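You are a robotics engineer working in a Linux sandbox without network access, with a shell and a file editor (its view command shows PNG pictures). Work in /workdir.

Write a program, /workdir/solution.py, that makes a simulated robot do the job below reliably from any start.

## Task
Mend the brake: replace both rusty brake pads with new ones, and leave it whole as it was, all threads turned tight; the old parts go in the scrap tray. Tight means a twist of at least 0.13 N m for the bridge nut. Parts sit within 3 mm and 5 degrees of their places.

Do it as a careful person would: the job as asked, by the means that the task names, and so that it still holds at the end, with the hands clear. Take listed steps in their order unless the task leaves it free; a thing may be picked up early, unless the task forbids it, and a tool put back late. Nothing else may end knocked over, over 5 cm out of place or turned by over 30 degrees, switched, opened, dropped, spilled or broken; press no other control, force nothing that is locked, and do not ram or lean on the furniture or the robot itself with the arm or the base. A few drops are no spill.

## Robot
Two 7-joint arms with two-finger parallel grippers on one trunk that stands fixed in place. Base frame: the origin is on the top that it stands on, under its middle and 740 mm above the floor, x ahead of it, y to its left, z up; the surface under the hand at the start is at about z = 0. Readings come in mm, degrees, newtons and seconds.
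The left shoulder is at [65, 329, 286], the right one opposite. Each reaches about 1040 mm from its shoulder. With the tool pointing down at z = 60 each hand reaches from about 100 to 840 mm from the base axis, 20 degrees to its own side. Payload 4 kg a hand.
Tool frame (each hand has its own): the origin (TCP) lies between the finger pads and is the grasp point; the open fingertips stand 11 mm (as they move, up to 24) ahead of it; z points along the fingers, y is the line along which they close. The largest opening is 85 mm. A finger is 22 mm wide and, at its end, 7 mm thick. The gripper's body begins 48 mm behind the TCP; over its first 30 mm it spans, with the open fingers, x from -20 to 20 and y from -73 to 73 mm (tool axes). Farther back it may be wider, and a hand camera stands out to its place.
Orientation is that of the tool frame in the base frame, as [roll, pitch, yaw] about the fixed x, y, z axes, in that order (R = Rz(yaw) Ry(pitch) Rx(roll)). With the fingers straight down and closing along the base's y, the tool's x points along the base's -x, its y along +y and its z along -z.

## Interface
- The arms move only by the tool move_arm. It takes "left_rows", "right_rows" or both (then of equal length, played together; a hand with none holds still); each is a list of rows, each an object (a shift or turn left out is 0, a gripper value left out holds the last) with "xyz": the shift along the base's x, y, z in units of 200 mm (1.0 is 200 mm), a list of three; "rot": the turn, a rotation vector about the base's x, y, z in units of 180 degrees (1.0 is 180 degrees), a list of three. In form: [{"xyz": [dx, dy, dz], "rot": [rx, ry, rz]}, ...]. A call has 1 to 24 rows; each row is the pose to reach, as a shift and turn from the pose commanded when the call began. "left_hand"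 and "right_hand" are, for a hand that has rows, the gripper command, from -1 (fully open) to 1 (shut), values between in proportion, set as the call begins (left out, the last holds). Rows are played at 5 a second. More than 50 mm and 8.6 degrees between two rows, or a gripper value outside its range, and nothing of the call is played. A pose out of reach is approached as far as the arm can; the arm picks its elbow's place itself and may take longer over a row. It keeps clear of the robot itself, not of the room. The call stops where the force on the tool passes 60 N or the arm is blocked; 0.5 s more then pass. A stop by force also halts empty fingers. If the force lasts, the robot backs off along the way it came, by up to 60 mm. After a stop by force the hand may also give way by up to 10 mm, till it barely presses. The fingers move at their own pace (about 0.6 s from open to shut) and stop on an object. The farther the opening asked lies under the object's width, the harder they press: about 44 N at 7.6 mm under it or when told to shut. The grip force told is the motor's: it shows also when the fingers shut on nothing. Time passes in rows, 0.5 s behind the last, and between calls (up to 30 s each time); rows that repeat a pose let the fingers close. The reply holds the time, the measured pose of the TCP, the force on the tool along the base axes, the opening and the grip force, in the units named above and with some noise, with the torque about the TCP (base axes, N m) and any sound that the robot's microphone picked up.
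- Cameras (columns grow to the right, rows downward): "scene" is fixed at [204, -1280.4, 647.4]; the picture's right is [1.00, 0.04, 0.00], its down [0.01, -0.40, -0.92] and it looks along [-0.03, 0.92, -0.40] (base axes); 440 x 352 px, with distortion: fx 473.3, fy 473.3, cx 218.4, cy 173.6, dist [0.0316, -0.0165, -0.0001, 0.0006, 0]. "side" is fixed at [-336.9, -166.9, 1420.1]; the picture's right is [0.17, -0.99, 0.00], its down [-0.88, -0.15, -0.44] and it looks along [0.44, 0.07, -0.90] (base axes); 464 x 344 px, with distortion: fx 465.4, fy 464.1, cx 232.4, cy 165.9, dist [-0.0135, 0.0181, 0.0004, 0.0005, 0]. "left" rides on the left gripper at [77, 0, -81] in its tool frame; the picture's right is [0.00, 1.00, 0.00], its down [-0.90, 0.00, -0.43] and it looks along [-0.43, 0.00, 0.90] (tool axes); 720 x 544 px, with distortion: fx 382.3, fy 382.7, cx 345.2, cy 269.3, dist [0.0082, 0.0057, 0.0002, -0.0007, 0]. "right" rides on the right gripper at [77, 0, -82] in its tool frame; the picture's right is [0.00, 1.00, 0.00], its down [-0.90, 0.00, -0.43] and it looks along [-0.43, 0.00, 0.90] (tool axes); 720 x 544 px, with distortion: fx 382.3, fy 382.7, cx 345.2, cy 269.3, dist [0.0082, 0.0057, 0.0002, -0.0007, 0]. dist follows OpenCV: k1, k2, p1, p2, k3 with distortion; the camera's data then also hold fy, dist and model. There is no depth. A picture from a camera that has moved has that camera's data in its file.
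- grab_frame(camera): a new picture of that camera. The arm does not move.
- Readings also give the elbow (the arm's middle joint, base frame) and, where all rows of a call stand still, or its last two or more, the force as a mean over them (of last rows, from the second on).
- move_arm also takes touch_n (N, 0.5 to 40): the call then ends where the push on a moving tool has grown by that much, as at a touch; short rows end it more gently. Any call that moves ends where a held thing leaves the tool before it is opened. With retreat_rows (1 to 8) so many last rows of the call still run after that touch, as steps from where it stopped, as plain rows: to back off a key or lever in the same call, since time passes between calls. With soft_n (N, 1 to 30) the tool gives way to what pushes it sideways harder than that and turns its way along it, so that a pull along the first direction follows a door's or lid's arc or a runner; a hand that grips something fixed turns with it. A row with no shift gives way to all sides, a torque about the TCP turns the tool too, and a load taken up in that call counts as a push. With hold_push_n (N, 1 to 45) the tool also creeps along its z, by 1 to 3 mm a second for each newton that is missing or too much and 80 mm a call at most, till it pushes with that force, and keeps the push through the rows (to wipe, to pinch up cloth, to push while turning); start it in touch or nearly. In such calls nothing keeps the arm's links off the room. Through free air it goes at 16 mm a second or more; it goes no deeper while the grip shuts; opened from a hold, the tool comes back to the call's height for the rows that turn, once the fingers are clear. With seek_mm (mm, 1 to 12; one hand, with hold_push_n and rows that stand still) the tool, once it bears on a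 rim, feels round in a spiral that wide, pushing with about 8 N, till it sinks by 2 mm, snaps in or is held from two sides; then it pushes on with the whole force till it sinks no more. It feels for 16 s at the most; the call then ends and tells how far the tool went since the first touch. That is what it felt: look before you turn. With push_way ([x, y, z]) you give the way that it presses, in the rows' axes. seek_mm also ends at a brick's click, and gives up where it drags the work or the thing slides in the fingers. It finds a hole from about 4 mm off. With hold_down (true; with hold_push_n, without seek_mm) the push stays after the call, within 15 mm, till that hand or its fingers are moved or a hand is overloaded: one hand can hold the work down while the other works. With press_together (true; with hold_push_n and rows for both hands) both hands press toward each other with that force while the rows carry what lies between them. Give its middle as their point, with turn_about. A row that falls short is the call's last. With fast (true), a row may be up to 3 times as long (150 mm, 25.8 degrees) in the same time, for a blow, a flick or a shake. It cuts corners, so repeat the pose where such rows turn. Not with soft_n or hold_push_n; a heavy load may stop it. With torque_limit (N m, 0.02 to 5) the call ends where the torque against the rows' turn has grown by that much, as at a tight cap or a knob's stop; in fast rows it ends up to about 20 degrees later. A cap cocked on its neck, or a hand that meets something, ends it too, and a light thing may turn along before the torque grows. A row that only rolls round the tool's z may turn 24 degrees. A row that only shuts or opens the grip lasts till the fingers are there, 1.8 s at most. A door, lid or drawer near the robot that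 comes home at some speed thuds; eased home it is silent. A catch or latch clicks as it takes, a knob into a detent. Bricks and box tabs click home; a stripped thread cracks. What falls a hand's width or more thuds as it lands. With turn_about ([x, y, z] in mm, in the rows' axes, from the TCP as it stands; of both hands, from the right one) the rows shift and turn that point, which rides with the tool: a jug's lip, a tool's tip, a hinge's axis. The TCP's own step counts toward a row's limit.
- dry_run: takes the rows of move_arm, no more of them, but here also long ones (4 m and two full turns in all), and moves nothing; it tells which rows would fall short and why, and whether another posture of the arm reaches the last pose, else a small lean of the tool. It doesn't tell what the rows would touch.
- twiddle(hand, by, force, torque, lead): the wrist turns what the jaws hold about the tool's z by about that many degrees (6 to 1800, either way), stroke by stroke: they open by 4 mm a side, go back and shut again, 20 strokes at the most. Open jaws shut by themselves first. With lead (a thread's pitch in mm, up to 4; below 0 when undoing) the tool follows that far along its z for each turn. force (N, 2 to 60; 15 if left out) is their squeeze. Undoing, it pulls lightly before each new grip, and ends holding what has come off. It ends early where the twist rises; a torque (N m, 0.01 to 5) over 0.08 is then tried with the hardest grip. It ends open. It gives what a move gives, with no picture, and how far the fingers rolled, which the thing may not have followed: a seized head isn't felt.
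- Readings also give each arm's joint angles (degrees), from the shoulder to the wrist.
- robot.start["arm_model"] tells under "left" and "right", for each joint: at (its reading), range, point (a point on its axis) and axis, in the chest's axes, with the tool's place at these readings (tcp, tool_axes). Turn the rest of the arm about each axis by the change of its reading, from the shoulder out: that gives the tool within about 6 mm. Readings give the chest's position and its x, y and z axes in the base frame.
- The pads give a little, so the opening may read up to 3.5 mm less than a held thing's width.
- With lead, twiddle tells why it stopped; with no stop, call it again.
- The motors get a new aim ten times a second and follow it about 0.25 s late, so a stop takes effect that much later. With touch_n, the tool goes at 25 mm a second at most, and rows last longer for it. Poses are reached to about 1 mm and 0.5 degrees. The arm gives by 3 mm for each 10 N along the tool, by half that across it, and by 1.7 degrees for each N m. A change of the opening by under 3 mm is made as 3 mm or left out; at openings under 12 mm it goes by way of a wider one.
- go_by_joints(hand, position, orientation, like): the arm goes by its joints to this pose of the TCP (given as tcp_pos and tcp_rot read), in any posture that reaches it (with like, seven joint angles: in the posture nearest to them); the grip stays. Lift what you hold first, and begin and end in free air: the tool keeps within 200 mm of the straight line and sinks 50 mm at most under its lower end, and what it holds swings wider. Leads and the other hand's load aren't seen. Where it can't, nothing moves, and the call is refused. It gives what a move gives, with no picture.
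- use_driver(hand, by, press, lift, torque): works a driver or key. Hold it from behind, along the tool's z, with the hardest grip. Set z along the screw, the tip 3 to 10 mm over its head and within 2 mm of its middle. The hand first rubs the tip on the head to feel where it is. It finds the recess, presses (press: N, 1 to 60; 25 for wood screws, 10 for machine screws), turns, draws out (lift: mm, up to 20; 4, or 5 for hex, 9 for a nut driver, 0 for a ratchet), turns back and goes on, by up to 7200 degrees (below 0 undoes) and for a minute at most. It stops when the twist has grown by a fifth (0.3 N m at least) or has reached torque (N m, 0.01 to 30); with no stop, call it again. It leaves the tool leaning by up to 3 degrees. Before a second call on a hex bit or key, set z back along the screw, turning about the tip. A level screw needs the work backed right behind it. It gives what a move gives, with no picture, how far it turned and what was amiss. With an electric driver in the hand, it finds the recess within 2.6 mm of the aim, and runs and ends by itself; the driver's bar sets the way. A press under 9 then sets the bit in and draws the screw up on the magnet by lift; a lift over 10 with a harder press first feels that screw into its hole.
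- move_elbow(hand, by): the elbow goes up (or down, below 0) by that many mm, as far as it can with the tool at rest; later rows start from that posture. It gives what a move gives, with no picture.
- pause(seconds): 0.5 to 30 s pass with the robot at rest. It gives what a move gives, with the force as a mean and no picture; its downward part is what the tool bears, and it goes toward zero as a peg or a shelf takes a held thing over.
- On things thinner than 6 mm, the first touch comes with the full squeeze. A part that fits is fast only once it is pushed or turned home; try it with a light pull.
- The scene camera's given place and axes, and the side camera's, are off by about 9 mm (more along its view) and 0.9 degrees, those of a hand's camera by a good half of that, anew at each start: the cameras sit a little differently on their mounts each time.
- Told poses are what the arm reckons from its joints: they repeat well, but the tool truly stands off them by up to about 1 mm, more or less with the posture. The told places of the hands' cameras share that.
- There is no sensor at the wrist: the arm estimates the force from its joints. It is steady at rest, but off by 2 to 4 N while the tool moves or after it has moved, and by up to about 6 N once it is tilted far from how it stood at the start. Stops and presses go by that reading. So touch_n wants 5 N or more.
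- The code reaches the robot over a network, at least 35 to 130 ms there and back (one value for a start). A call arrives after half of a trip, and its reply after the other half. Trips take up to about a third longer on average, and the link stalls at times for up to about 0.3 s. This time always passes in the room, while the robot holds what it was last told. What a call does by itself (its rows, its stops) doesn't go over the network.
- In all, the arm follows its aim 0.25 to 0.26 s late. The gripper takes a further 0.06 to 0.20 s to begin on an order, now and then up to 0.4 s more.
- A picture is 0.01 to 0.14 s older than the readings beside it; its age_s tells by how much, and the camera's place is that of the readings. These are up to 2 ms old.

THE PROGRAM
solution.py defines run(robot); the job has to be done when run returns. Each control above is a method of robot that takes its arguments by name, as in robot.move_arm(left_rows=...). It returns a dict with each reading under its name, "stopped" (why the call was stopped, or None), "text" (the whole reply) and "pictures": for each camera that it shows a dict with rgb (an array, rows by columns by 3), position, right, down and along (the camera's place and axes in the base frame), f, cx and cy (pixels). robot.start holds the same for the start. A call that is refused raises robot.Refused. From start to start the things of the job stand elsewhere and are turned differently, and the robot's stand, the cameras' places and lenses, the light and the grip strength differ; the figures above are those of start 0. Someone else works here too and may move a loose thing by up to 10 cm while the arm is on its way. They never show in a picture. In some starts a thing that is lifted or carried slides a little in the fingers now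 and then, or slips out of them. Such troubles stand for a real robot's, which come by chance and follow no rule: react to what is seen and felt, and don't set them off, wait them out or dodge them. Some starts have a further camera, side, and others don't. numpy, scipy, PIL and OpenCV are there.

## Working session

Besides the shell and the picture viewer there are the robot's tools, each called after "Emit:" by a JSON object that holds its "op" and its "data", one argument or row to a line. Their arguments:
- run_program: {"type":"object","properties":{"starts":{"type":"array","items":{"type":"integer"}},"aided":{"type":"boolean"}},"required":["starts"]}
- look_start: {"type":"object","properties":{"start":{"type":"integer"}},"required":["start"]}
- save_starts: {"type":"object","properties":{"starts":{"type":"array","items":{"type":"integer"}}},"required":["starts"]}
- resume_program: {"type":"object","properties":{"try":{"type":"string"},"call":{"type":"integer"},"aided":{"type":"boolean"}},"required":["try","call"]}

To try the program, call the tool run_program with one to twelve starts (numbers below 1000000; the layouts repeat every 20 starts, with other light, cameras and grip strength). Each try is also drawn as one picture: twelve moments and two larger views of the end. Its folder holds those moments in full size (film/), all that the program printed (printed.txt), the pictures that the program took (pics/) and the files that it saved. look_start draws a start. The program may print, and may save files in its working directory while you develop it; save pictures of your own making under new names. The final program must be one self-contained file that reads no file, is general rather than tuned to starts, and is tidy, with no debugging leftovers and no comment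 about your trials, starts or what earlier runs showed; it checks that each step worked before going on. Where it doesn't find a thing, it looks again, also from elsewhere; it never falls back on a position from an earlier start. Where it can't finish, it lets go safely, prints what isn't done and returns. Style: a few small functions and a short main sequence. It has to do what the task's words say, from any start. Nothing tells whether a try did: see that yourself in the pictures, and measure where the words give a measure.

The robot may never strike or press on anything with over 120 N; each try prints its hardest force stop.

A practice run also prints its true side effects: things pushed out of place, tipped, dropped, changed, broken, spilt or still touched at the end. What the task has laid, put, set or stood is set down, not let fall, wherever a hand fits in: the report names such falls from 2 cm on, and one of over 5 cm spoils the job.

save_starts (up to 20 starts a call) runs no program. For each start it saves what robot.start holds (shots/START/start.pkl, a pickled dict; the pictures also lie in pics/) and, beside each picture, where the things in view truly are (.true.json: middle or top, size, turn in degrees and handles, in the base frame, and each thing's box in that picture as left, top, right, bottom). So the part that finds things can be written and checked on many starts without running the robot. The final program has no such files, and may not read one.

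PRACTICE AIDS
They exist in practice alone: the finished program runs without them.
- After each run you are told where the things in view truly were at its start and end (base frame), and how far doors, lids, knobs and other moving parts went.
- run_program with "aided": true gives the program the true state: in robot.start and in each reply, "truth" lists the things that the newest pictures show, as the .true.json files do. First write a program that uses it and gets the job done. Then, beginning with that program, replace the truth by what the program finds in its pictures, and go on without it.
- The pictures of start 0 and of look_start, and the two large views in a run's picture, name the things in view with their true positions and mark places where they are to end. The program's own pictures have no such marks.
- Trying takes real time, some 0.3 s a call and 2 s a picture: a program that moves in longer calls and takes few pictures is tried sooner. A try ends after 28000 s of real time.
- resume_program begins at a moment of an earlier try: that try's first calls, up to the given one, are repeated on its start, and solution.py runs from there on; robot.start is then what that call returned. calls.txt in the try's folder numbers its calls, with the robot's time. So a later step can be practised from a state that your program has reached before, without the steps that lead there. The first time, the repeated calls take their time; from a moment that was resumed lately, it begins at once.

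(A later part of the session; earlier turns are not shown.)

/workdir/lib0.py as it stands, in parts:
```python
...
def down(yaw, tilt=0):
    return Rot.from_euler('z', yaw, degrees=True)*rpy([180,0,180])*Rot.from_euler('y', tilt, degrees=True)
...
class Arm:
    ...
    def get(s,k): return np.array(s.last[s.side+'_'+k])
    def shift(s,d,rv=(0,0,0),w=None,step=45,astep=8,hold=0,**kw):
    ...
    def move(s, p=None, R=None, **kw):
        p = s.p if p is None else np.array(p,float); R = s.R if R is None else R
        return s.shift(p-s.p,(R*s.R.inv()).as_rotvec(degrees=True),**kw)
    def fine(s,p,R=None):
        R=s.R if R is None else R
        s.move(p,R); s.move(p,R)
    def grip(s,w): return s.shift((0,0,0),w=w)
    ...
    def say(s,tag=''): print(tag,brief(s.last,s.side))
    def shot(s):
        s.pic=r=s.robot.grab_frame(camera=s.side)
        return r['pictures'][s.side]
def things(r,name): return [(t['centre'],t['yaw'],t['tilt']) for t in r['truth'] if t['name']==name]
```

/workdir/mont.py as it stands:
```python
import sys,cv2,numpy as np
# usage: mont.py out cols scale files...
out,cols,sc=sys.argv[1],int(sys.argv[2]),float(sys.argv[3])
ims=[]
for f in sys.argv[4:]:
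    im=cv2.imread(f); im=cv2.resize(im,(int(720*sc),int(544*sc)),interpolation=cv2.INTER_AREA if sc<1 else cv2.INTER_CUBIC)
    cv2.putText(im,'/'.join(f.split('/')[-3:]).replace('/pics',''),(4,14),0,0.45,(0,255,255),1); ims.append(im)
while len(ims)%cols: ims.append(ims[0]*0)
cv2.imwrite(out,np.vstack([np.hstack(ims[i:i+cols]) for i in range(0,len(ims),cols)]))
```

Emit:
{"op": "run_program", "data": {
  "starts": [0],
  "aided": true
}}

```text
start 0: the program ran to its end; ended at 101 s after 50 calls; force stops 0; side effects: bk nut0 is still touched; picture: runs/006_start0/film.png
truly, at the start (base frame, mm): new brake pad middle [193.0, -154.0, 42.0], turned -68.0 degrees; new brake pad middle [245.0, -133.0, 42.0], turned -68.0 degrees; pad retainer clip middle [250.0, 50.0, 164.0], turned -90.0 degrees; black caliper bridge middle [250.0, 50.0, 162.0], turned -90.0 degrees; bridge nut middle [250.0, 97.0, 180.0], turned -90.0 degrees; bridge nut middle [250.0, 3.0, 180.0], turned -90.0 degrees; rusty brake pad middle [238.0, 50.0, 145.0], turned -90.0 degrees; rusty brake pad middle [262.0, 50.0, 145.0], turned 90.0 degrees; scrap top [260.0, 320.0, 4.0], turned -90.0 degrees; brake stand middle [255.0, 50.0, 90.0], turned -90.0 degrees; scrap tray middle [260.0, 320.0, 18.0], turned -90.0 degrees; slotted pad block middle [219.0, -143.0, 11.0], turned -68.0 degrees; black spin-on filter middle [600.0, 470.0, 41.0], turned -90.0 degrees
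truly, at the end (base frame, mm): new brake pad middle [193.0, -154.0, 42.0], turned -68.0 degrees; new brake pad middle [245.0, -133.0, 42.0], turned -68.0 degrees; pad retainer clip middle [250.0, 50.0, 164.0], turned -90.0 degrees; black caliper bridge middle [250.0, 50.0, 162.0], turned -90.0 degrees; bridge nut middle [250.0, 98.0, 201.0], turned 125.0 degrees; bridge nut middle [250.0, 3.0, 180.0], turned -90.0 degrees; rusty brake pad middle [238.0, 50.0, 145.0], turned -90.0 degrees; rusty brake pad middle [261.0, 50.0, 145.0], turned 90.0 degrees; scrap top [260.0, 320.0, 4.0], turned -90.0 degrees; brake stand middle [255.0, 50.0, 90.0], turned -90.0 degrees; scrap tray middle [260.0, 320.0, 18.0], turned -90.0 degrees; slotted pad block middle [219.0, -143.0, 11.0], turned -68.0 degrees; brake leaflet middle [445.0, -350.0, 133.0], turned -93.0 degrees
rque: [-0.4, 0.11, -0.12] | gripper_width: 16.8 | gripper_force: 43.2 | joint angles: [118.5, 33.0, 99.0, 122.5, -36.1, 67.5, -97.8] | left joints allow a turn about the tool's z of: [310.0, -40.0]
[([250.0, 97.0, 187.0], -175.0, 0), ([250.0, 3.0, 180.0], -90.0, 0)]
pull t: 86.8 | tcp_pos: [249.7, 96.2, 203.6] | tcp_rot: [179.9, 0.5, 95.2] | force: [-2.5, 2.5, -6.7] | mean force: [-2.47, 2.52, -6.63] | wrist_torque: [-0.45, 0.12, -0.1] | gripper_width: 16.8 | gripper_force: 44.0 | joint angles: [118.4, 33.0, 99.0, 122.5, -36.1, 67.5, -97.6] | left joints allow a turn about the tool's z of: [310.0, -40.0]
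[([250.0, 97.0, 187.0], -175.0, 0), ([250.0, 3.0, 180.0], -90.0, 0)]
REF row 1 steps farther than a row can; nothing moved
back t: 93.2 | tcp_pos: [250.5, 96.1, 204.1] | tcp_rot: [-179.8, 0.2, 154.6] | force: [-0.3, 1.1, -1.5] | wrist_torque: [-0.07, -0.12, 0.05] | gripper_width: 26.0 | gripper_force: 0.0 | joint angles: [-8.7, 45.1, -98.4, 118.8, 46.5, 75.4, 97.5] | left joints allow a turn about the tool's z of: [110.0, -320.0]
shut t: 94.3 | tcp_pos: [250.6, 96.3, 204.0] | tcp_rot: [180.0, 0.2, 154.8] | force: [1.1, 2.0, -0.6] | mean force: [0.56, 1.84, -0.89] | wrist_torque: [-0.1, -0.12, 0.03] | gripper_width: 16.8 | gripper_force: 44.2 | joint angles: [-8.5, 44.9, -98.3, 118.8, 46.4, 75.4, 97.4] | left joints allow a turn about the tool's z of: [110.0, -320.0]
turned t: 98.9 | tcp_pos: [249.7, 95.9, 204.5] | tcp_rot: [179.7, 0.5, 94.8] | force: [-1.8, -0.7, -0.5] | wrist_torque: [-0.25, 0.09, -0.05] | gripper_width: 16.8 | gripper_force: 43.2 | joint angles: [117.4, 38.2, 103.1, 122.3, -39.7, 72.1, -91.7] | left joints allow a turn about the tool's z of: [310.0, -20.0]
[([250.0, 97.0, 188.0], 125.0, 0), ([250.0, 3.0, 180.0], -90.0, 0)]
pull t: 100.1 | tcp_pos: [249.9, 96.2, 206.3] | tcp_rot: [179.7, 0.4, 94.6] | force: [-0.9, -1.6, -0.6] | mean force: [-0.91, -1.31, -0.72] | wrist_torque: [-0.21, 0.01, -0.18] | gripper_width: 16.8 | gripper_force: 43.7 | joint angles: [117.6, 38.1, 103.5, 122.1, -39.4, 72.4, -91.7] | left joints allow a turn about the tool's z of: [310.0, -20.0]
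[([250.0, 98.0, 190.0], 125.0, 0), ([250.0, 3.0, 180.0], -90.0, 0)]
 t: 101.1 | tcp_pos: [249.7, 97.1, 216.7] | tcp_rot: [-179.9, 0.2, 94.7] | force: [0.3, 0.8, -0.8] | wrist_torque: [-0.24, -0.01, -0.11] | gripper_width: 16.8 | gripper_force: 44.0 | joint angles: [118.1, 37.6, 104.6, 120.7, -38.1, 74.3, -92.6] | left joints allow a turn about the tool's z of: [310.0, -20.0]
```

```bash
cd /workdir; sed -e 's/tcp_//g; s/gripper_//g; s/| left joints allow.*//; s/wrist_//; s/joint angles/q/; s/mean force/mf/' runs/006_start0/printed.txt | cut -c1-330
```

```text
 t: 7.7 | pos: [250.1, 97.5, 279.7] | rot: [180.0, -0.1, 179.9] | force: [0.1, 1.3, 0.4] | torque: [-0.17, 0.02, -0.02] | width: 85.1 | force: 0.0 | q: [71.7, 0.7, 21.7, 111.3, -0.4, 68.1, 130.2]
 t: 8.9 | pos: [249.6, 96.9, 239.8] | rot: [179.8, 0.2, 179.9] | force: [-1.3, -0.3, -0.6] | torque: [0.09, -0.27, -0.05] | width: 26.0 | force: 0.0 | q: [70.9, 3.4, 21.3, 116.6, -1.1, 60.2, 130.9] 
 t: 10.6 | pos: [250.1, 96.7, 196.4] | rot: [179.8, 0.2, 179.9] | force: [0.5, 0.7, -0.4] | torque: [-0.02, -0.12, -0.04] | width: 26.0 | force: 0.1 | q: [69.4, 7.5, 20.7, 121.7, -3.0, 51.3, 133.2] 
shut t: 11.8 | pos: [250.1, 96.8, 196.3] | rot: [179.8, 0.2, 179.9] | force: [0.5, 0.9, -0.2] | mf: [0.5, 0.73, -0.31] | torque: [-0.03, -0.13, -0.04] | width: 16.8 | force: 44.1 | q: [69.4, 7.5, 20.7, 121.7, -3.0, 51.3, 133.2] 
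turned t: 16.4 | pos: [250.0, 96.7, 197.3] | rot: [179.8, 0.5, 94.8] | force: [-0.5, 1.9, -0.6] | torque: [-0.13, -0.05, -0.09] | width: 16.8 | force: 44.0 | q: [115.2, 43.3, 105.6, 123.2, -43.5, 75.7, -86.2] 
[([250.0, 97.0, 181.0], -175.0, 0), ([250.0, 3.0, 180.0], -90.0, 0)]
REF row 1 steps farther than a row can; nothing moved
back t: 22.1 | pos: [250.9, 96.3, 197.2] | rot: [-179.8, 0.2, 154.8] | force: [-0.5, 1.0, 0.5] | torque: [-0.15, -0.06, -0.11] | width: 26.0 | force: 0.1 | q: [-8.6, 44.2, -96.6, 119.6, 46.5, 73.2, 98.1] 
shut t: 23.2 | pos: [250.0, 96.7, 197.2] | rot: [-179.9, 0.2, 154.8] | force: [-0.3, 0.7, 0.7] | mf: [-0.19, 1.03, 0.73] | torque: [-0.02, -0.06, -0.1] | width: 16.8 | force: 43.4 | q: [-8.5, 44.1, -96.5, 119.7, 46.4, 73.2, 98.0] 
turned t: 27.8 | pos: [249.9, 96.7, 198.0] | rot: [179.7, 0.3, 95.2] | force: [-0.4, 2.4, -0.8] | torque: [-0.16, -0.12, -0.22] | width: 16.8 | force: 43.7 | q: [118.1, 30.6, 95.6, 123.0, -34.3, 64.4, -100.5] 
[([250.0, 97.0, 182.0], 125.0, 0), ([250.0, 3.0, 180.0], -90.0, 0)]
REF row 1 steps farther than a row can; nothing moved
back t: 33.6 | pos: [250.4, 96.3, 198.7] | rot: [-179.9, 0.3, 154.8] | force: [0.2, 0.6, 0.3] | torque: [-0.18, 0.14, -0.09] | width: 26.0 | force: 0.1 | q: [-7.9, 46.6, -98.8, 119.5, 48.0, 75.9, 95.4] 
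shut t: 34.5 | pos: [250.5, 96.4, 198.8] | rot: [-180.0, 0.3, 154.8] | force: [1.0, 1.5, 0.5] | mf: [0.62, 1.15, 0.49] | torque: [-0.27, 0.18, -0.1] | width: 16.8 | force: 43.5 | q: [-7.9, 46.5, -98.8, 119.5, 48.0, 76.0, 95.4] 
turned t: 39.1 | pos: [249.8, 96.3, 199.5] | rot: [179.9, 0.7, 95.0] | force: [-1.2, 4.0, -2.7] | torque: [-0.15, -0.17, -0.04] | width: 16.8 | force: 43.9 | q: [116.3, 39.9, 103.5, 123.0, -41.4, 72.9, -89.5] 
[([250.0, 97.0, 183.0], 65.0, 0), ([250.0, 3.0, 180.0], -90.0, 0)]
REF row 1 steps farther than a row can; nothing moved
back t: 44.8 | pos: [250.8, 96.8, 199.4] | rot: [180.0, 0.1, 154.7] | force: [0.0, 1.7, 0.0] | torque: [-0.06, -0.11, -0.13] | width: 26.0 | force: 0.0 | q: [-9.7, 38.3, -91.9, 119.2, 41.8, 68.6, 104.5] 
shut t: 45.8 | pos: [250.6, 96.3, 199.6] | rot: [180.0, 0.1, 154.7] | force: [-0.5, 0.0, 0.2] | mf: [-0.36, 0.78, 0.11] | torque: [-0.16, 0.0, -0.12] | width: 16.8 | force: 44.3 | q: [-9.7, 38.3, -91.9, 119.2, 41.8, 68.5, 104.5] 
turned t: 50.6 | pos: [249.9, 95.8, 200.5] | rot: [179.9, 0.5, 95.0] | force: [-0.7, -0.8, -1.7] | torque: [-0.42, -0.13, -0.17] | width: 16.8 | force: 43.7 | q: [117.5, 35.2, 100.0, 122.7, -38.0, 68.9, -94.9] 
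[([250.0, 97.0, 184.0], 5.0, 0), ([250.0, 3.0, 180.0], -90.0, 0)]
REF row 1 steps farther than a row can; nothing moved
back t: 56.4 | pos: [250.4, 96.9, 200.4] | rot: [-180.0, 0.1, 154.7] | force: [-0.9, 0.8, -0.5] | torque: [-0.23, -0.29, -0.11] | width: 26.0 | force: 0.1 | q: [-9.4, 40.7, -94.2, 119.2, 43.6, 70.9, 101.9] 
shut t: 57.3 | pos: [250.1, 96.4, 200.5] | rot: [-179.9, 0.1, 154.7] | force: [-1.1, -0.9, 0.1] | mf: [-0.94, -0.04, -0.18] | torque: [-0.23, -0.12, -0.19] | width: 16.8 | force: 43.2 | q: [-9.4, 40.7, -94.2, 119.1, 43.6, 70.8, 101.9] 
turned t: 62.0 | pos: [249.6, 96.2, 201.2] | rot: [179.8, 0.4, 94.8] | force: [-0.6, 2.6, 0.3] | torque: [-0.26, 0.12, -0.23] | width: 16.8 | force: 43.9 | q: [118.1, 33.6, 98.9, 122.6, -36.5, 67.6, -96.7] 
[([250.0, 97.0, 185.0], -55.0, 0), ([250.0, 3.0, 180.0], -90.0, 0)]
REF row 1 steps farther than a row can; nothing moved
back t: 67.8 | pos: [250.4, 96.5, 201.9] | rot: [179.9, 0.2, 154.5] | force: [-0.6, 1.9, 0.0] | torque: [-0.26, -0.19, -0.07] | width: 26.0 | force: 0.0 | q: [-8.5, 44.3, -97.4, 119.0, 46.2, 74.5, 98.1] 
shut t: 68.8 | pos: [250.6, 96.3, 201.2] | rot: [179.9, 0.2, 154.6] | force: [0.4, 2.1, 0.8] | mf: [0.04, 2.04, 0.52] | torque: [-0.24, -0.19, -0.06] | width: 16.8 | force: 44.1 | q: [-8.4, 44.3, -97.2, 119.1, 46.3, 74.3, 98.0] 
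turned t: 73.3 | pos: [249.5, 96.1, 201.7] | rot: [180.0, 0.7, 95.0] | force: [-3.7, -0.2, -5.4] | torque: [-0.23, -0.08, -0.2] | width: 16.8 | force: 43.8 | q: [116.3, 40.0, 104.0, 122.7, -41.3, 73.6, -89.4] 
[([249.0, 97.0, 186.0], -115.0, 0), ([250.0, 3.0, 180.0], -90.0, 0)]
REF row 1 steps farther than a row can; nothing moved
back t: 79.8 | pos: [250.0, 95.6, 202.7] | rot: [180.0, 0.5, 154.6] | force: [-0.7, 1.5, 0.7] | torque: [-0.32, -0.2, -0.02] | width: 26.0 | force: 0.1 | q: [-8.6, 43.8, -97.3, 119.1, 46.0, 74.0, 98.2] 
shut t: 81.0 | pos: [249.8, 96.3, 202.7] | rot: [180.0, 0.5, 154.7] | force: [0.3, 0.6, 1.5] | mf: [0.12, 1.16, 1.29] | torque: [-0.38, -0.09, -0.05] | width: 16.8 | force: 43.8 | q: [-8.8, 43.7, -97.4, 119.2, 46.0, 74.0, 98.1] 
turned t: 85.6 | pos: [249.7, 96.3, 203.6] | rot: [179.8, 0.6, 95.3] | force: [-2.4, 3.5, -1.1] | torque: [-0.4, 0.11, -0.12] | width: 16.8 | force: 43.2 | q: [118.5, 33.0, 99.0, 122.5, -36.1, 67.5, -97.8] 
[([250.0, 97.0, 187.0], -175.0, 0), ([250.0, 3.0, 180.0], -90.0, 0)]
pull t: 86.8 | pos: [249.7, 96.2, 203.6] | rot: [179.9, 0.5, 95.2] | force: [-2.5, 2.5, -6.7] | mf: [-2.47, 2.52, -6.63] | torque: [-0.45, 0.12, -0.1] | width: 16.8 | force: 44.0 | q: [118.4, 33.0, 99.0, 122.5, -36.1, 67.5, -97.6] 
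[([250.0, 97.0, 187.0], -175.0, 0), ([250.0, 3.0, 180.0], -90.0, 0)]
REF row 1 steps farther than a row can; nothing moved
back t: 93.2 | pos: [250.5, 96.1, 204.1] | rot: [-179.8, 0.2, 154.6] | force: [-0.3, 1.1, -1.5] | torque: [-0.07, -0.12, 0.05] | width: 26.0 | force: 0.0 | q: [-8.7, 45.1, -98.4, 118.8, 46.5, 75.4, 97.5] 
shut t: 94.3 | pos: [250.6, 96.3, 204.0] | rot: [180.0, 0.2, 154.8] | force: [1.1, 2.0, -0.6] | mf: [0.56, 1.84, -0.89] | torque: [-0.1, -0.12, 0.03] | width: 16.8 | force: 44.2 | q: [-8.5, 44.9, -98.3, 118.8, 46.4, 75.4, 97.4] 
turned t: 98.9 | pos: [249.7, 95.9, 204.5] | rot: [179.7, 0.5, 94.8] | force: [-1.8, -0.7, -0.5] | torque: [-0.25, 0.09, -0.05] | width: 16.8 | force: 43.2 | q: [117.4, 38.2, 103.1, 122.3, -39.7, 72.1, -91.7] 
[([250.0, 97.0, 188.0], 125.0, 0), ([250.0, 3.0, 180.0], -90.0, 0)]
pull t: 100.1 | pos: [249.9, 96.2, 206.3] | rot: [179.7, 0.4, 94.6] | force: [-0.9, -1.6, -0.6] | mf: [-0.91, -1.31, -0.72] | torque: [-0.21, 0.01, -0.18] | width: 16.8 | force: 43.7 | q: [117.6, 38.1, 103.5, 122.1, -39.4, 72.4, -91.7] 
[([250.0, 98.0, 190.0], 125.0, 0), ([250.0, 3.0, 180.0], -90.0, 0)]
 t: 101.1 | pos: [249.7, 97.1, 216.7] | rot: [-179.9, 0.2, 94.7] | force: [0.3, 0.8, -0.8] | torque: [-0.24, -0.01, -0.11] | width: 16.8 | force: 44.0 | q: [118.1, 37.6, 104.6, 120.7, -38.1, 74.3, -92.6] 
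```

```bash
cd /workdir; cat >> lib0.py <<'EOF'
def head(h,tilt=0): return down(h+180,tilt)
def tip(w): return 11+np.sqrt(57.15**2-(w/2-5)**2)-43.1
def tr(a,*names): print('   truth',{n:things(a.last,n) for n in names})
EOF
cat > probe1.py <<'EOF'
def run(robot):
    r=Arm(robot,'right'); l=Arm(robot,'left')
    def look(a,p,h,tilt=0):
        a.move(p,head(h,tilt)); a.shot()
    def setdown(a,x,y,z,w):
        a.move([x,y,260]); a.move([x,y,z+8]); a.shift([0,0,-14],touch_n=5,step=3); a.say('down')
        a.grip(w); a.shot(); a.shift([0,0,60]); a.shot(); a.move([x,y,260])
    l.move([250,97,240],head(0)); l.shot()
    setdown(l,420,110,27,30)
    l.move([250,3,240],head(-150)); l.shot()
    l.fine([250,3,196],head(-180)); l.shot()
    for i in range(11):
        l.grip(0)
        ang=240 if i<9 else 60
        l.shift([0,0,1.25*ang/360],(0,0,ang),astep=23.5); l.say('turned')
        if i>=8:
            l.shift([0,0,2.5],hold=2); l.say('pull'); tr(l,'bridge nut')
            if l.get('force')[2]>-3.5: break
            l.shift([0,0,-2.5])
        l.grip(26); l.shift([0,0,0],(0,0,-ang),astep=23.5)
    l.shift([0,0,15],touch_n=8); l.shift([0,0,20]);l.say(); l.shot()
    setdown(l,420,50,27,30)
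    look(l,[250,50,250],0); look(l,[250,50,230],-90); 
    l.move([250,77,230],head(-90),w=34); l.fine([250,77,182],head(-90)); l.shot()
    l.grip(0); l.say('bridge'); l.shift([0,0,28],touch_n=12,step=4); l.say(); l.shot(); tr(l,'black caliper bridge')
    l.shift([0,0,30]); l.shot(); tr(l,'black caliper bridge')
    setdown(l,400,270,26,34)
    look(l,[250,50,230],-90); look(l,[250,50,230],0);
    l.move([250,124,230],head(-90),w=34); l.fine([250,124,176],head(-90)); l.shot()
    l.grip(0); l.say('clip'); l.shift([0,0,30],touch_n=12,step=4); l.say(); l.shot(); tr(l,'pad retainer clip')
    l.shift([0,0,30]); l.shot(); tr(l,'pad retainer clip')
    l.move([470,300,260]); l.shot()
    setdown(l,470,300,22,34)
    look(l,[250,50,230],-90); look(l,[250,110,215],-90); look(l,[250,50,230],0); look(l,[190,50,215],0)
    l.move([233.5,50,230],head(-90),w=18); l.fine([233.5,50,185],head(-90)); l.shot()
    l.grip(0); l.say('pad'); l.shift([0,0,50],touch_n=25,step=5); l.say(); l.shot(); tr(l,'rusty brake pad')
    l.shift([0,0,40]); l.shot(); tr(l,'rusty brake pad')
EOF
cat lib0.py probe1.py > solution.py
```

```text
(no output)
```

Emit:
{"op": "resume_program", "data": {
  "try": "006_start0",
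  "call": 50,
  "aided": true
}}

```text
refused: call: 1 to 43 in that try
```

```bash
cd /workdir; ls runs; cat > pr.sh <<'EOF'
sed -e 's/tcp_//g; s/gripper_//g; s/| [a-z]* joints allow[^|]*//; s/wrist_//; s/| joint angles[^|]*//; s/mean force/mf/' $1/printed.txt | cut -c1-${2:-330}
EOF
sh pr.sh $(ls -d runs/* | tail -1)
```

```text
002_start0
003_start0
004_start0
005_start0
006_start0
 t: 7.7 | pos: [250.1, 97.5, 279.7] | rot: [180.0, -0.1, 179.9] | force: [0.1, 1.3, 0.4] | torque: [-0.17, 0.02, -0.02] | width: 85.1 | force: 0.0 
 t: 8.9 | pos: [249.6, 96.9, 239.8] | rot: [179.8, 0.2, 179.9] | force: [-1.3, -0.3, -0.6] | torque: [0.09, -0.27, -0.05] | width: 26.0 | force: 0.0 
 t: 10.6 | pos: [250.1, 96.7, 196.4] | rot: [179.8, 0.2, 179.9] | force: [0.5, 0.7, -0.4] | torque: [-0.02, -0.12, -0.04] | width: 26.0 | force: 0.1 
shut t: 11.8 | pos: [250.1, 96.8, 196.3] | rot: [179.8, 0.2, 179.9] | force: [0.5, 0.9, -0.2] | mf: [0.5, 0.73, -0.31] | torque: [-0.03, -0.13, -0.04] | width: 16.8 | force: 44.1 
turned t: 16.4 | pos: [250.0, 96.7, 197.3] | rot: [179.8, 0.5, 94.8] | force: [-0.5, 1.9, -0.6] | torque: [-0.13, -0.05, -0.09] | width: 16.8 | force: 44.0 
[([250.0, 97.0, 181.0], -175.0, 0), ([250.0, 3.0, 180.0], -90.0, 0)]
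REF row 1 steps farther than a row can; nothing moved
back t: 22.1 | pos: [250.9, 96.3, 197.2] | rot: [-179.8, 0.2, 154.8] | force: [-0.5, 1.0, 0.5] | torque: [-0.15, -0.06, -0.11] | width: 26.0 | force: 0.1 
shut t: 23.2 | pos: [250.0, 96.7, 197.2] | rot: [-179.9, 0.2, 154.8] | force: [-0.3, 0.7, 0.7] | mf: [-0.19, 1.03, 0.73] | torque: [-0.02, -0.06, -0.1] | width: 16.8 | force: 43.4 
turned t: 27.8 | pos: [249.9, 96.7, 198.0] | rot: [179.7, 0.3, 95.2] | force: [-0.4, 2.4, -0.8] | torque: [-0.16, -0.12, -0.22] | width: 16.8 | force: 43.7 
[([250.0, 97.0, 182.0], 125.0, 0), ([250.0, 3.0, 180.0], -90.0, 0)]
REF row 1 steps farther than a row can; nothing moved
back t: 33.6 | pos: [250.4, 96.3, 198.7] | rot: [-179.9, 0.3, 154.8] | force: [0.2, 0.6, 0.3] | torque: [-0.18, 0.14, -0.09] | width: 26.0 | force: 0.1 
shut t: 34.5 | pos: [250.5, 96.4, 198.8] | rot: [-180.0, 0.3, 154.8] | force: [1.0, 1.5, 0.5] | mf: [0.62, 1.15, 0.49] | torque: [-0.27, 0.18, -0.1] | width: 16.8 | force: 43.5 
turned t: 39.1 | pos: [249.8, 96.3, 199.5] | rot: [179.9, 0.7, 95.0] | force: [-1.2, 4.0, -2.7] | torque: [-0.15, -0.17, -0.04] | width: 16.8 | force: 43.9 
[([250.0, 97.0, 183.0], 65.0, 0), ([250.0, 3.0, 180.0], -90.0, 0)]
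REF row 1 steps farther than a row can; nothing moved
back t: 44.8 | pos: [250.8, 96.8, 199.4] | rot: [180.0, 0.1, 154.7] | force: [0.0, 1.7, 0.0] | torque: [-0.06, -0.11, -0.13] | width: 26.0 | force: 0.0 
shut t: 45.8 | pos: [250.6, 96.3, 199.6] | rot: [180.0, 0.1, 154.7] | force: [-0.5, 0.0, 0.2] | mf: [-0.36, 0.78, 0.11] | torque: [-0.16, 0.0, -0.12] | width: 16.8 | force: 44.3 
turned t: 50.6 | pos: [249.9, 95.8, 200.5] | rot: [179.9, 0.5, 95.0] | force: [-0.7, -0.8, -1.7] | torque: [-0.42, -0.13, -0.17] | width: 16.8 | force: 43.7 
[([250.0, 97.0, 184.0], 5.0, 0), ([250.0, 3.0, 180.0], -90.0, 0)]
REF row 1 steps farther than a row can; nothing moved
back t: 56.4 | pos: [250.4, 96.9, 200.4] | rot: [-180.0, 0.1, 154.7] | force: [-0.9, 0.8, -0.5] | torque: [-0.23, -0.29, -0.11] | width: 26.0 | force: 0.1 
shut t: 57.3 | pos: [250.1, 96.4, 200.5] | rot: [-179.9, 0.1, 154.7] | force: [-1.1, -0.9, 0.1] | mf: [-0.94, -0.04, -0.18] | torque: [-0.23, -0.12, -0.19] | width: 16.8 | force: 43.2 
turned t: 62.0 | pos: [249.6, 96.2, 201.2] | rot: [179.8, 0.4, 94.8] | force: [-0.6, 2.6, 0.3] | torque: [-0.26, 0.12, -0.23] | width: 16.8 | force: 43.9 
[([250.0, 97.0, 185.0], -55.0, 0), ([250.0, 3.0, 180.0], -90.0, 0)]
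REF row 1 steps farther than a row can; nothing moved
back t: 67.8 | pos: [250.4, 96.5, 201.9] | rot: [179.9, 0.2, 154.5] | force: [-0.6, 1.9, 0.0] | torque: [-0.26, -0.19, -0.07] | width: 26.0 | force: 0.0 
shut t: 68.8 | pos: [250.6, 96.3, 201.2] | rot: [179.9, 0.2, 154.6] | force: [0.4, 2.1, 0.8] | mf: [0.04, 2.04, 0.52] | torque: [-0.24, -0.19, -0.06] | width: 16.8 | force: 44.1 
turned t: 73.3 | pos: [249.5, 96.1, 201.7] | rot: [180.0, 0.7, 95.0] | force: [-3.7, -0.2, -5.4] | torque: [-0.23, -0.08, -0.2] | width: 16.8 | force: 43.8 
[([249.0, 97.0, 186.0], -115.0, 0), ([250.0, 3.0, 180.0], -90.0, 0)]
REF row 1 steps farther than a row can; nothing moved
back t: 79.8 | pos: [250.0, 95.6, 202.7] | rot: [180.0, 0.5, 154.6] | force: [-0.7, 1.5, 0.7] | torque: [-0.32, -0.2, -0.02] | width: 26.0 | force: 0.1 
shut t: 81.0 | pos: [249.8, 96.3, 202.7] | rot: [180.0, 0.5, 154.7] | force: [0.3, 0.6, 1.5] | mf: [0.12, 1.16, 1.29] | torque: [-0.38, -0.09, -0.05] | width: 16.8 | force: 43.8 
turned t: 85.6 | pos: [249.7, 96.3, 203.6] | rot: [179.8, 0.6, 95.3] | force: [-2.4, 3.5, -1.1] | torque: [-0.4, 0.11, -0.12] | width: 16.8 | force: 43.2 
[([250.0, 97.0, 187.0], -175.0, 0), ([250.0, 3.0, 180.0], -90.0, 0)]
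pull t: 86.8 | pos: [249.7, 96.2, 203.6] | rot: [179.9, 0.5, 95.2] | force: [-2.5, 2.5, -6.7] | mf: [-2.47, 2.52, -6.63] | torque: [-0.45, 0.12, -0.1] | width: 16.8 | force: 44.0 
[([250.0, 97.0, 187.0], -175.0, 0), ([250.0, 3.0, 180.0], -90.0, 0)]
REF row 1 steps farther than a row can; nothing moved
back t: 93.2 | pos: [250.5, 96.1, 204.1] | rot: [-179.8, 0.2, 154.6] | force: [-0.3, 1.1, -1.5] | torque: [-0.07, -0.12, 0.05] | width: 26.0 | force: 0.0 
shut t: 94.3 | pos: [250.6, 96.3, 204.0] | rot: [180.0, 0.2, 154.8] | force: [1.1, 2.0, -0.6] | mf: [0.56, 1.84, -0.89] | torque: [-0.1, -0.12, 0.03] | width: 16.8 | force: 44.2 
turned t: 98.9 | pos: [249.7, 95.9, 204.5] | rot: [179.7, 0.5, 94.8] | force: [-1.8, -0.7, -0.5] | torque: [-0.25, 0.09, -0.05] | width: 16.8 | force: 43.2 
[([250.0, 97.0, 188.0], 125.0, 0), ([250.0, 3.0, 180.0], -90.0, 0)]
pull t: 100.1 | pos: [249.9, 96.2, 206.3] | rot: [179.7, 0.4, 94.6] | force: [-0.9, -1.6, -0.6] | mf: [-0.91, -1.31, -0.72] | torque: [-0.21, 0.01, -0.18] | width: 16.8 | force: 43.7 
[([250.0, 98.0, 190.0], 125.0, 0), ([250.0, 3.0, 180.0], -90.0, 0)]
 t: 101.1 | pos: [249.7, 97.1, 216.7] | rot: [-179.9, 0.2, 94.7] | force: [0.3, 0.8, -0.8] | torque: [-0.24, -0.01, -0.11] | width: 16.8 | force: 44.0 
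```

Emit:
{"op": "resume_program", "data": {
  "try": "006_start0",
  "call": 43,
  "aided": true
}}

```text
start 0: the program ran to its end; ended at 281 s after 122 calls; force stops 0; side effects: bk old0 is still touched; picture: runs/007_start0/film.png
truly, at the start (base frame, mm): new brake pad middle [193.0, -154.0, 42.0], turned -68.0 degrees; new brake pad middle [245.0, -133.0, 42.0], turned -68.0 degrees; pad retainer clip middle [250.0, 50.0, 164.0], turned -90.0 degrees; black caliper bridge middle [250.0, 50.0, 162.0], turned -90.0 degrees; bridge nut middle [250.0, 97.0, 180.0], turned -90.0 degrees; bridge nut middle [250.0, 3.0, 180.0], turned -90.0 degrees; rusty brake pad middle [238.0, 50.0, 145.0], turned -90.0 degrees; rusty brake pad middle [262.0, 50.0, 145.0], turned 90.0 degrees; scrap top [260.0, 320.0, 4.0], turned -90.0 degrees; brake stand middle [255.0, 50.0, 90.0], turned -90.0 degrees; scrap tray middle [260.0, 320.0, 18.0], turned -90.0 degrees; slotted pad block middle [219.0, -143.0, 11.0], turned -68.0 degrees; black spin-on filter middle [600.0, 470.0, 41.0], turned -90.0 degrees
truly, at the end (base frame, mm): new brake pad middle [193.0, -154.0, 42.0], turned -68.0 degrees; new brake pad middle [245.0, -133.0, 42.0], turned -68.0 degrees; pad retainer clip middle [470.0, 225.0, 10.0], turned -90.0 degrees; black caliper bridge middle [400.0, 242.0, 6.0], turned -90.0 degrees; bridge nut middle [420.0, 109.0, 12.0], turned 30.0 degrees; bridge nut middle [420.0, 50.0, 12.0], turned -90.0 degrees; rusty brake pad middle [238.0, 50.0, 235.0], turned -90.0 degrees; rusty brake pad middle [261.0, 50.0, 145.0], turned 90.0 degrees; scrap top [260.0, 320.0, 4.0], turned -90.0 degrees; brake stand middle [254.0, 50.0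, 90.0], turned -90.0 degrees; slotted pad block middle [219.0, -143.0, 11.0], turned -68.0 degrees; brake leaflet middle [445.0, -350.0, 133.0], turned -93.0 degrees; scrap tray middle [260.0, 320.0, 18.0], turned -90.0 degrees
joints allow a turn about the tool's z of: [160.0, -330.0] | stopped in row 5 (left hand): the force on the tool changed by as much as was asked; the commanded pose now lies on the row's line, as far along as the tool got
clip t: 251.7 | tcp_pos: [250.4, 123.6, 176.5] | tcp_rot: [180.0, -0.2, -90.2] | force: [0.0, 0.3, 0.0] | mean force: [-0.05, 0.35, -0.06] | wrist_torque: [-0.08, -0.18, -0.17] | gripper_width: 20.0 | gripper_force: 44.3 | joint angles: [103.6, 11.7, 66.4, 128.0, -14.6, 48.1, 62.3] | left joints allow a turn about the tool's z of: [120.0, -170.0]
 t: 253.8 | tcp_pos: [249.9, 123.5, 207.1] | tcp_rot: [180.0, -0.1, -90.2] | force: [0.3, 1.7, -1.1] | wrist_torque: [-0.2, -0.06, 0.03] | gripper_width: 20.0 | gripper_force: 43.6 | joint angles: [109.5, 5.6, 68.4, 124.6, -6.6, 53.4, 53.0] | left joints allow a turn about the tool's z of: [120.0, -190.0]
   truth {'pad retainer clip': [([249.0, 50.0, 194.0], -91.0, 0)]}
   truth {'pad retainer clip': [([250.0, 49.0, 225.0], -91.0, 0)]}
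STOP stopped in row 4 (left hand): the force on the tool changed by as much as was asked; the commanded pose now lies on the row's line, as far along as the tool got
down t: 261.0 | tcp_pos: [470.4, 299.4, 24.0] | tcp_rot: [-179.8, -0.5, -90.2] | force: [-0.3, -1.0, 1.5] | wrist_torque: [0.29, 0.04, -0.05] | gripper_width: 20.0 | gripper_force: 43.7 | joint angles: [32.7, 45.6, 43.1, 114.6, -50.1, 40.2, 133.1] | left joints allow a turn about the tool's z of: [150.0, -330.0] | stopped in row 4 (left hand): the force on the tool changed by as much as was asked; the commanded pose now lies on the row's line, as far along as the tool got
pad t: 277.6 | tcp_pos: [233.3, 50.1, 185.7] | tcp_rot: [180.0, -0.4, -90.0] | force: [0.2, 0.7, 0.5] | mean force: [0.24, 0.62, 0.53] | wrist_torque: [0.07, 0.06, 0.04] | gripper_width: 4.8 | gripper_force: 41.6 | joint angles: [109.0, 19.1, 65.2, 119.7, -22.0, 53.9, 58.3] | left joints allow a turn about the tool's z of: [130.0, -120.0]
 t: 280.1 | tcp_pos: [233.1, 50.0, 236.0] | tcp_rot: [180.0, -0.4, -90.0] | force: [0.5, 0.4, -1.9] | wrist_torque: [-0.08, 0.05, -0.22] | gripper_width: 4.8 | gripper_force: 41.4 | joint angles: [115.0, 12.8, 68.7, 114.1, -13.9, 61.7, 49.9] | left joints allow a turn about the tool's z of: [130.0, -130.0]
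   truth {'rusty brake pad': [([238.0, 50.0, 195.0], -90.0, 0), ([261.0, 50.0, 145.0], 90.0, 0)]}
   truth {'rusty brake pad': [([238.0, 50.0, 235.0], -90.0, 0), ([261.0, 50.0, 145.0], 90.0, 0)]}
```

```bash
cd /workdir; ls runs; sh pr.sh $(ls -d runs/* | tail -1) 250
```

```text
002_start0
003_start0
004_start0
005_start0
006_start0
007_start0
STOP stopped in row 5 (left hand): the force on the tool changed by as much as was asked; the commanded pose now lies on the row's line, as far along as the tool got
down t: 109.1 | pos: [419.2, 109.3, 27.8] | rot: [179.8, 0.0, 0.3] | force: [-0.5, 0.8, 0.1] | torque: [-0.1, -0.01, -0.05] | width: 16.8 | force: 43.9 | stopped in row 5 (left hand): the force on the tool changed by as much as was asked; the command
turned t: 124.6 | pos: [250.0, 3.0, 196.9] | rot: [179.9, -0.1, 60.0] | force: [-0.7, 1.5, -0.3] | torque: [0.09, -0.31, -0.11] | width: 16.8 | force: 44.0 
turned t: 134.4 | pos: [249.2, 3.4, 197.9] | rot: [179.9, 0.0, 60.5] | force: [1.8, 3.3, -2.6] | torque: [-0.16, -0.02, 0.03] | width: 16.8 | force: 43.6 
turned t: 144.8 | pos: [248.7, 2.9, 198.4] | rot: [180.0, 0.2, 60.1] | force: [-1.4, 3.4, -1.3] | torque: [-0.13, 0.0, -0.05] | width: 16.8 | force: 43.5 
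turned t: 154.8 | pos: [248.9, 2.5, 199.5] | rot: [-179.9, 0.2, 60.1] | force: [-4.0, 2.6, -1.3] | torque: [-0.1, 0.03, -0.12] | width: 16.8 | force: 44.0 
turned t: 165.8 | pos: [248.8, 2.6, 199.7] | rot: [180.0, 0.2, 60.5] | force: [-2.6, 6.0, -4.2] | torque: [-0.21, -0.09, -0.06] | width: 16.8 | force: 43.2 
turned t: 177.2 | pos: [248.8, 2.6, 201.0] | rot: [179.9, 0.4, 60.3] | force: [-3.7, 6.1, -1.8] | torque: [-0.28, 0.11, -0.03] | width: 16.8 | force: 44.2 
turned t: 187.0 | pos: [248.6, 1.9, 201.9] | rot: [179.9, 0.4, 60.1] | force: [-5.0, 2.9, -1.0] | torque: [-0.27, 0.21, -0.1] | width: 16.8 | force: 44.0 
turned t: 196.8 | pos: [248.5, 1.5, 202.9] | rot: [179.9, 0.5, 60.2] | force: [-5.2, 2.3, 0.9] | torque: [-0.25, 0.03, -0.03] | width: 16.8 | force: 44.0 
turned t: 207.1 | pos: [249.6, 2.8, 203.6] | rot: [-179.7, 0.1, 60.1] | force: [-1.5, -2.1, -1.2] | torque: [0.08, 0.23, -0.12] | width: 16.8 | force: 43.7 
pull t: 208.3 | pos: [249.5, 2.9, 205.3] | rot: [-179.7, 0.1, 60.1] | force: [-1.3, -2.1, -1.9] | mf: [-1.25, -2.12, -1.91] | torque: [0.15, 0.14, -0.19] | width: 16.8 | force: 43.5 
   truth {'bridge nut': [([420.0, 109.0, 12.0], 30.0, 0), ([250.0, 3.0, 190.0], -90.0, 0)]}
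 t: 210.9 | pos: [250.4, 3.2, 241.6] | rot: [-179.9, -0.1, 60.1] | force: [-0.7, 1.3, -0.8] | torque: [-0.15, -0.06, -0.17] | width: 16.8 | force: 43.4 
STOP stopped in row 5 (left hand): the force on the tool changed by as much as was asked; the commanded pose now lies on the row's line, as far along as the tool got
down t: 216.1 | pos: [419.7, 50.0, 27.8] | rot: [-179.8, -0.1, 60.2] | force: [-0.6, 1.1, 1.2] | torque: [-0.06, 0.06, -0.11] | width: 16.8 | force: 44.1 | stopped in row 5 (left hand): the force on the tool changed by as much as was asked; the comma
bridge t: 229.7 | pos: [250.3, 76.6, 182.2] | rot: [179.7, 0.1, -90.0] | force: [0.9, 1.0, -1.4] | mf: [0.79, 0.82, -1.56] | torque: [-0.17, 0.08, -0.04] | width: 22.1 | force: 43.8 
 t: 231.7 | pos: [249.8, 76.6, 210.0] | rot: [179.7, 0.1, -90.1] | force: [0.6, 0.2, -1.5] | torque: [0.11, 0.09, -0.17] | width: 22.1 | force: 43.8 
   truth {'black caliper bridge': [([249.0, 50.0, 190.0], -90.0, 0)]}
   truth {'black caliper bridge': [([250.0, 50.0, 220.0], -90.0, 0)]}
STOP stopped in row 5 (left hand): the force on the tool changed by as much as was asked; the commanded pose now lies on the row's line, as far along as the tool got
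down t: 237.8 | pos: [400.2, 269.1, 26.8] | rot: [179.9, -0.6, -90.0] | force: [0.9, 1.4, 0.2] | torque: [-0.18, 0.06, 0.01] | width: 22.1 | force: 43.5 | stopped in row 5 (left hand): the force on the tool changed by as much as was asked; the comman
clip t: 251.7 | pos: [250.4, 123.6, 176.5] | rot: [180.0, -0.2, -90.2] | force: [0.0, 0.3, 0.0] | mf: [-0.05, 0.35, -0.06] | torque: [-0.08, -0.18, -0.17] | width: 20.0 | force: 44.3 
 t: 253.8 | pos: [249.9, 123.5, 207.1] | rot: [180.0, -0.1, -90.2] | force: [0.3, 1.7, -1.1] | torque: [-0.2, -0.06, 0.03] | width: 20.0 | force: 43.6 
   truth {'pad retainer clip': [([249.0, 50.0, 194.0], -91.0, 0)]}
   truth {'pad retainer clip': [([250.0, 49.0, 225.0], -91.0, 0)]}
STOP stopped in row 4 (left hand): the force on the tool changed by as much as was asked; the commanded pose now lies on the row's line, as far along as the tool got
down t: 261.0 | pos: [470.4, 299.4, 24.0] | rot: [-179.8, -0.5, -90.2] | force: [-0.3, -1.0, 1.5] | torque: [0.29, 0.04, -0.05] | width: 20.0 | force: 43.7 | stopped in row 4 (left hand): the force on the tool changed by as much as was asked; the com
pad t: 277.6 | pos: [233.3, 50.1, 185.7] | rot: [180.0, -0.4, -90.0] | force: [0.2, 0.7, 0.5] | mf: [0.24, 0.62, 0.53] | torque: [0.07, 0.06, 0.04] | width: 4.8 | force: 41.6 
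 t: 280.1 | pos: [233.1, 50.0, 236.0] | rot: [180.0, -0.4, -90.0] | force: [0.5, 0.4, -1.9] | torque: [-0.08, 0.05, -0.22] | width: 4.8 | force: 41.4 
   truth {'rusty brake pad': [([238.0, 50.0, 195.0], -90.0, 0), ([261.0, 50.0, 145.0], 90.0, 0)]}
   truth {'rusty brake pad': [([238.0, 50.0, 235.0], -90.0, 0), ([261.0, 50.0, 145.0], 90.0, 0)]}
```

```bash
cd /workdir; P=runs/007_start0/pics; ls $P/*left.png | xargs -n1 basename | tr '\n' ' '; F=($(ls $P/*left.png)); python3 mont.py v/a.png 4 0.5 ${F[@]:1:16};  python3 mont.py v/b.png 4 0.5 ${F[@]:17:16}
```

```text
060_left.png 062_left.png 068_left.png 070_left.png 074_left.png 078_left.png 124_left.png 130_left.png 132_left.png 135_left.png 137_left.png 142_left.png 145_left.png 147_left.png 152_left.png 155_left.png 158_left.png 160_left.png 164_left.png 168_left.png 170_left.png 172_left.png 177_left.png 179_left.png 183_left.png 185_left.png 187_left.png 189_left.png 193_left.png 196_left.png 199_left.png 
```

View /workdir/v/a.png

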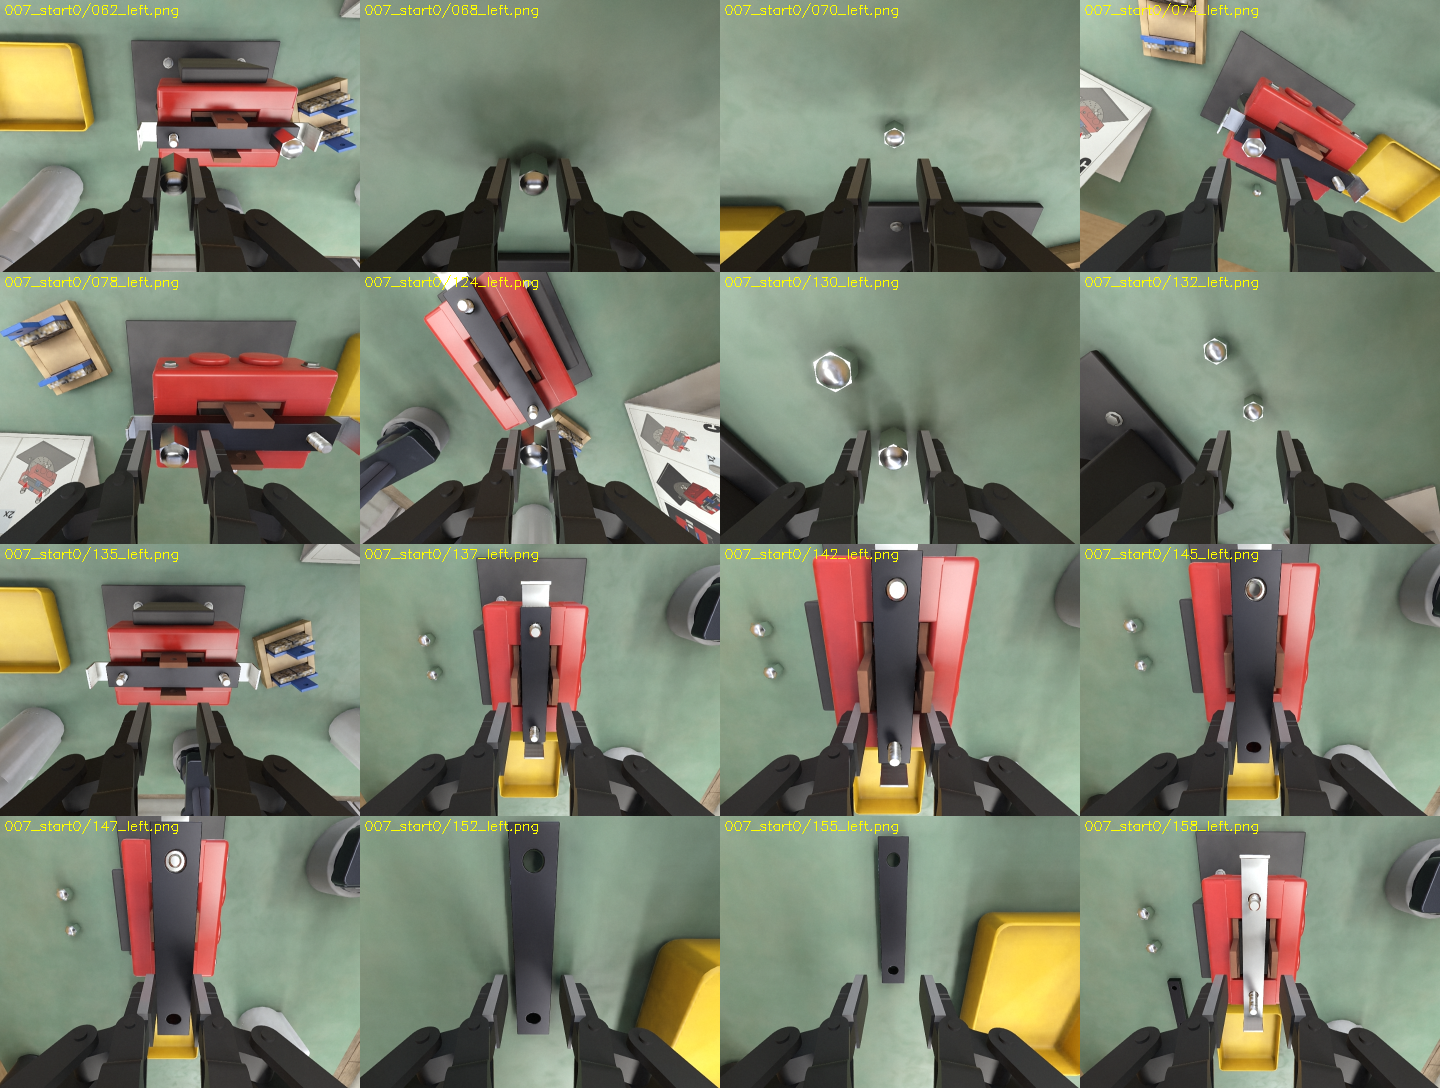

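View /workdir/v/b.png

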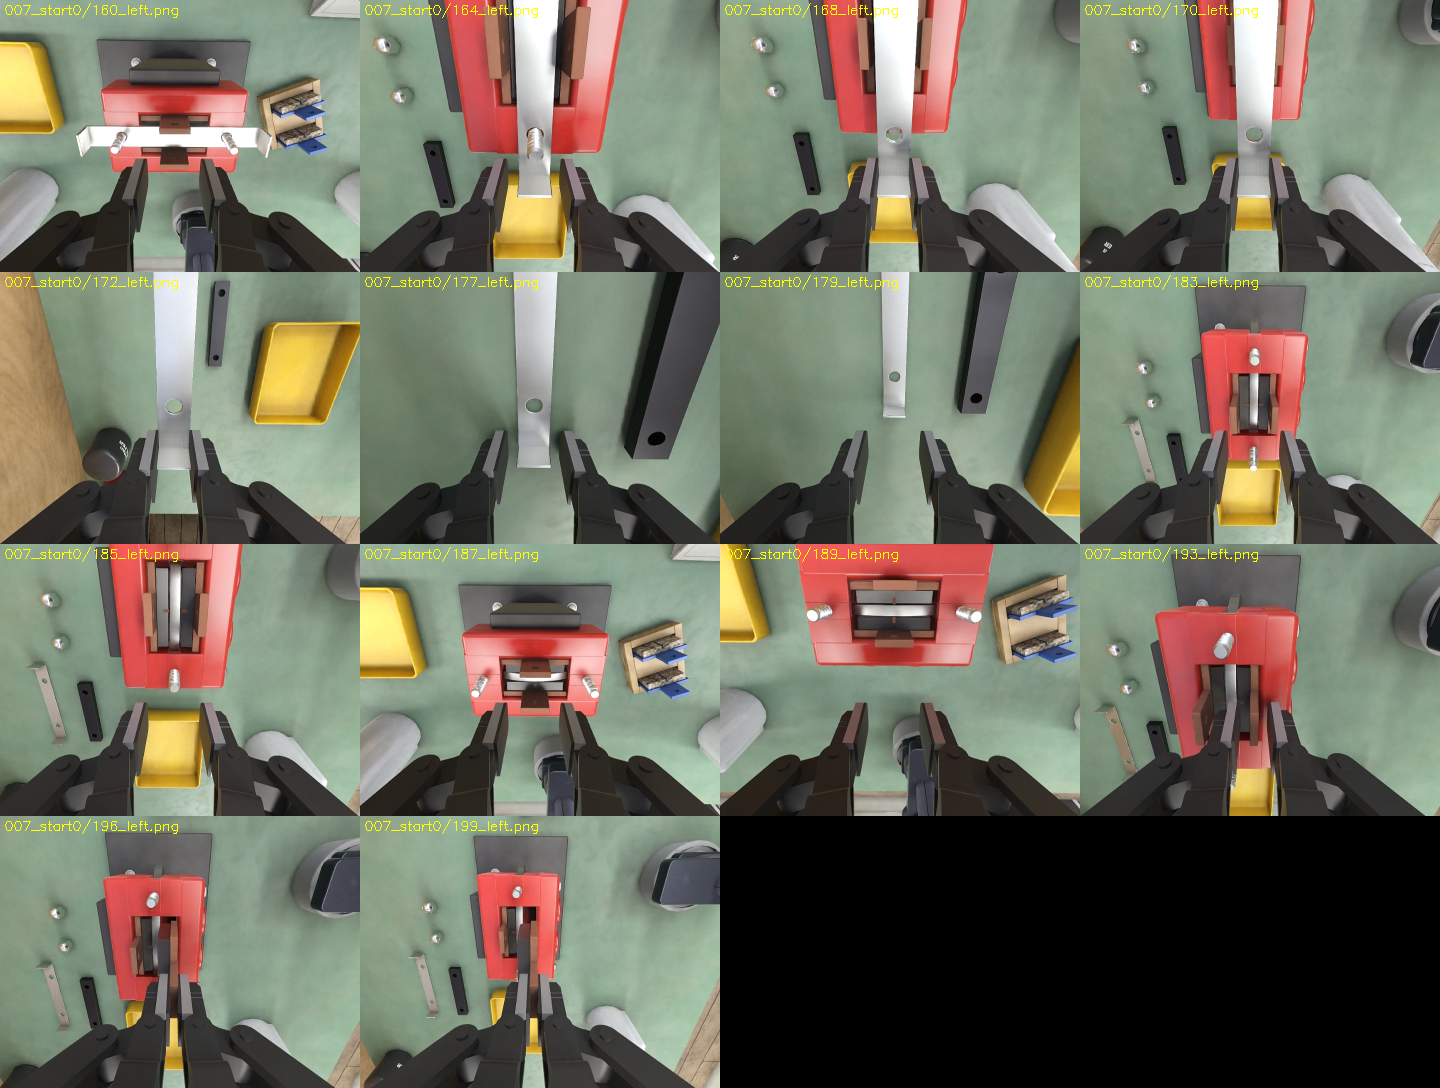

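```bash
cd /workdir; P=runs/007_start0/pics; python3 - <<'EOF'
import cv2,numpy as np
P='/workdir/runs/007_start0/pics/'
def c(n,x,y,w=240,h=180,s=2):
    im=cv2.imread(P+f'{n:03d}_left.png')[y:y+h,x:x+w]
    return cv2.resize(im,(480,360),interpolation=cv2.INTER_CUBIC)
ims=[c(142,290,45,120,90),c(164,260,230,180,135),c(185,230,20,240,180),c(189,230,30,240,180),c(193,200,240,240,180),c(199,220,190,240,180),c(62,270,250,200,150),c(130,270,300,160,120),c(70,290,230,120,90)]
cv2.imwrite('/workdir/v/a.png',np.vstack([np.hstack(ims[i:i+3]) for i in (0,3,6)]))
EOF
```

```text
(no output)
```

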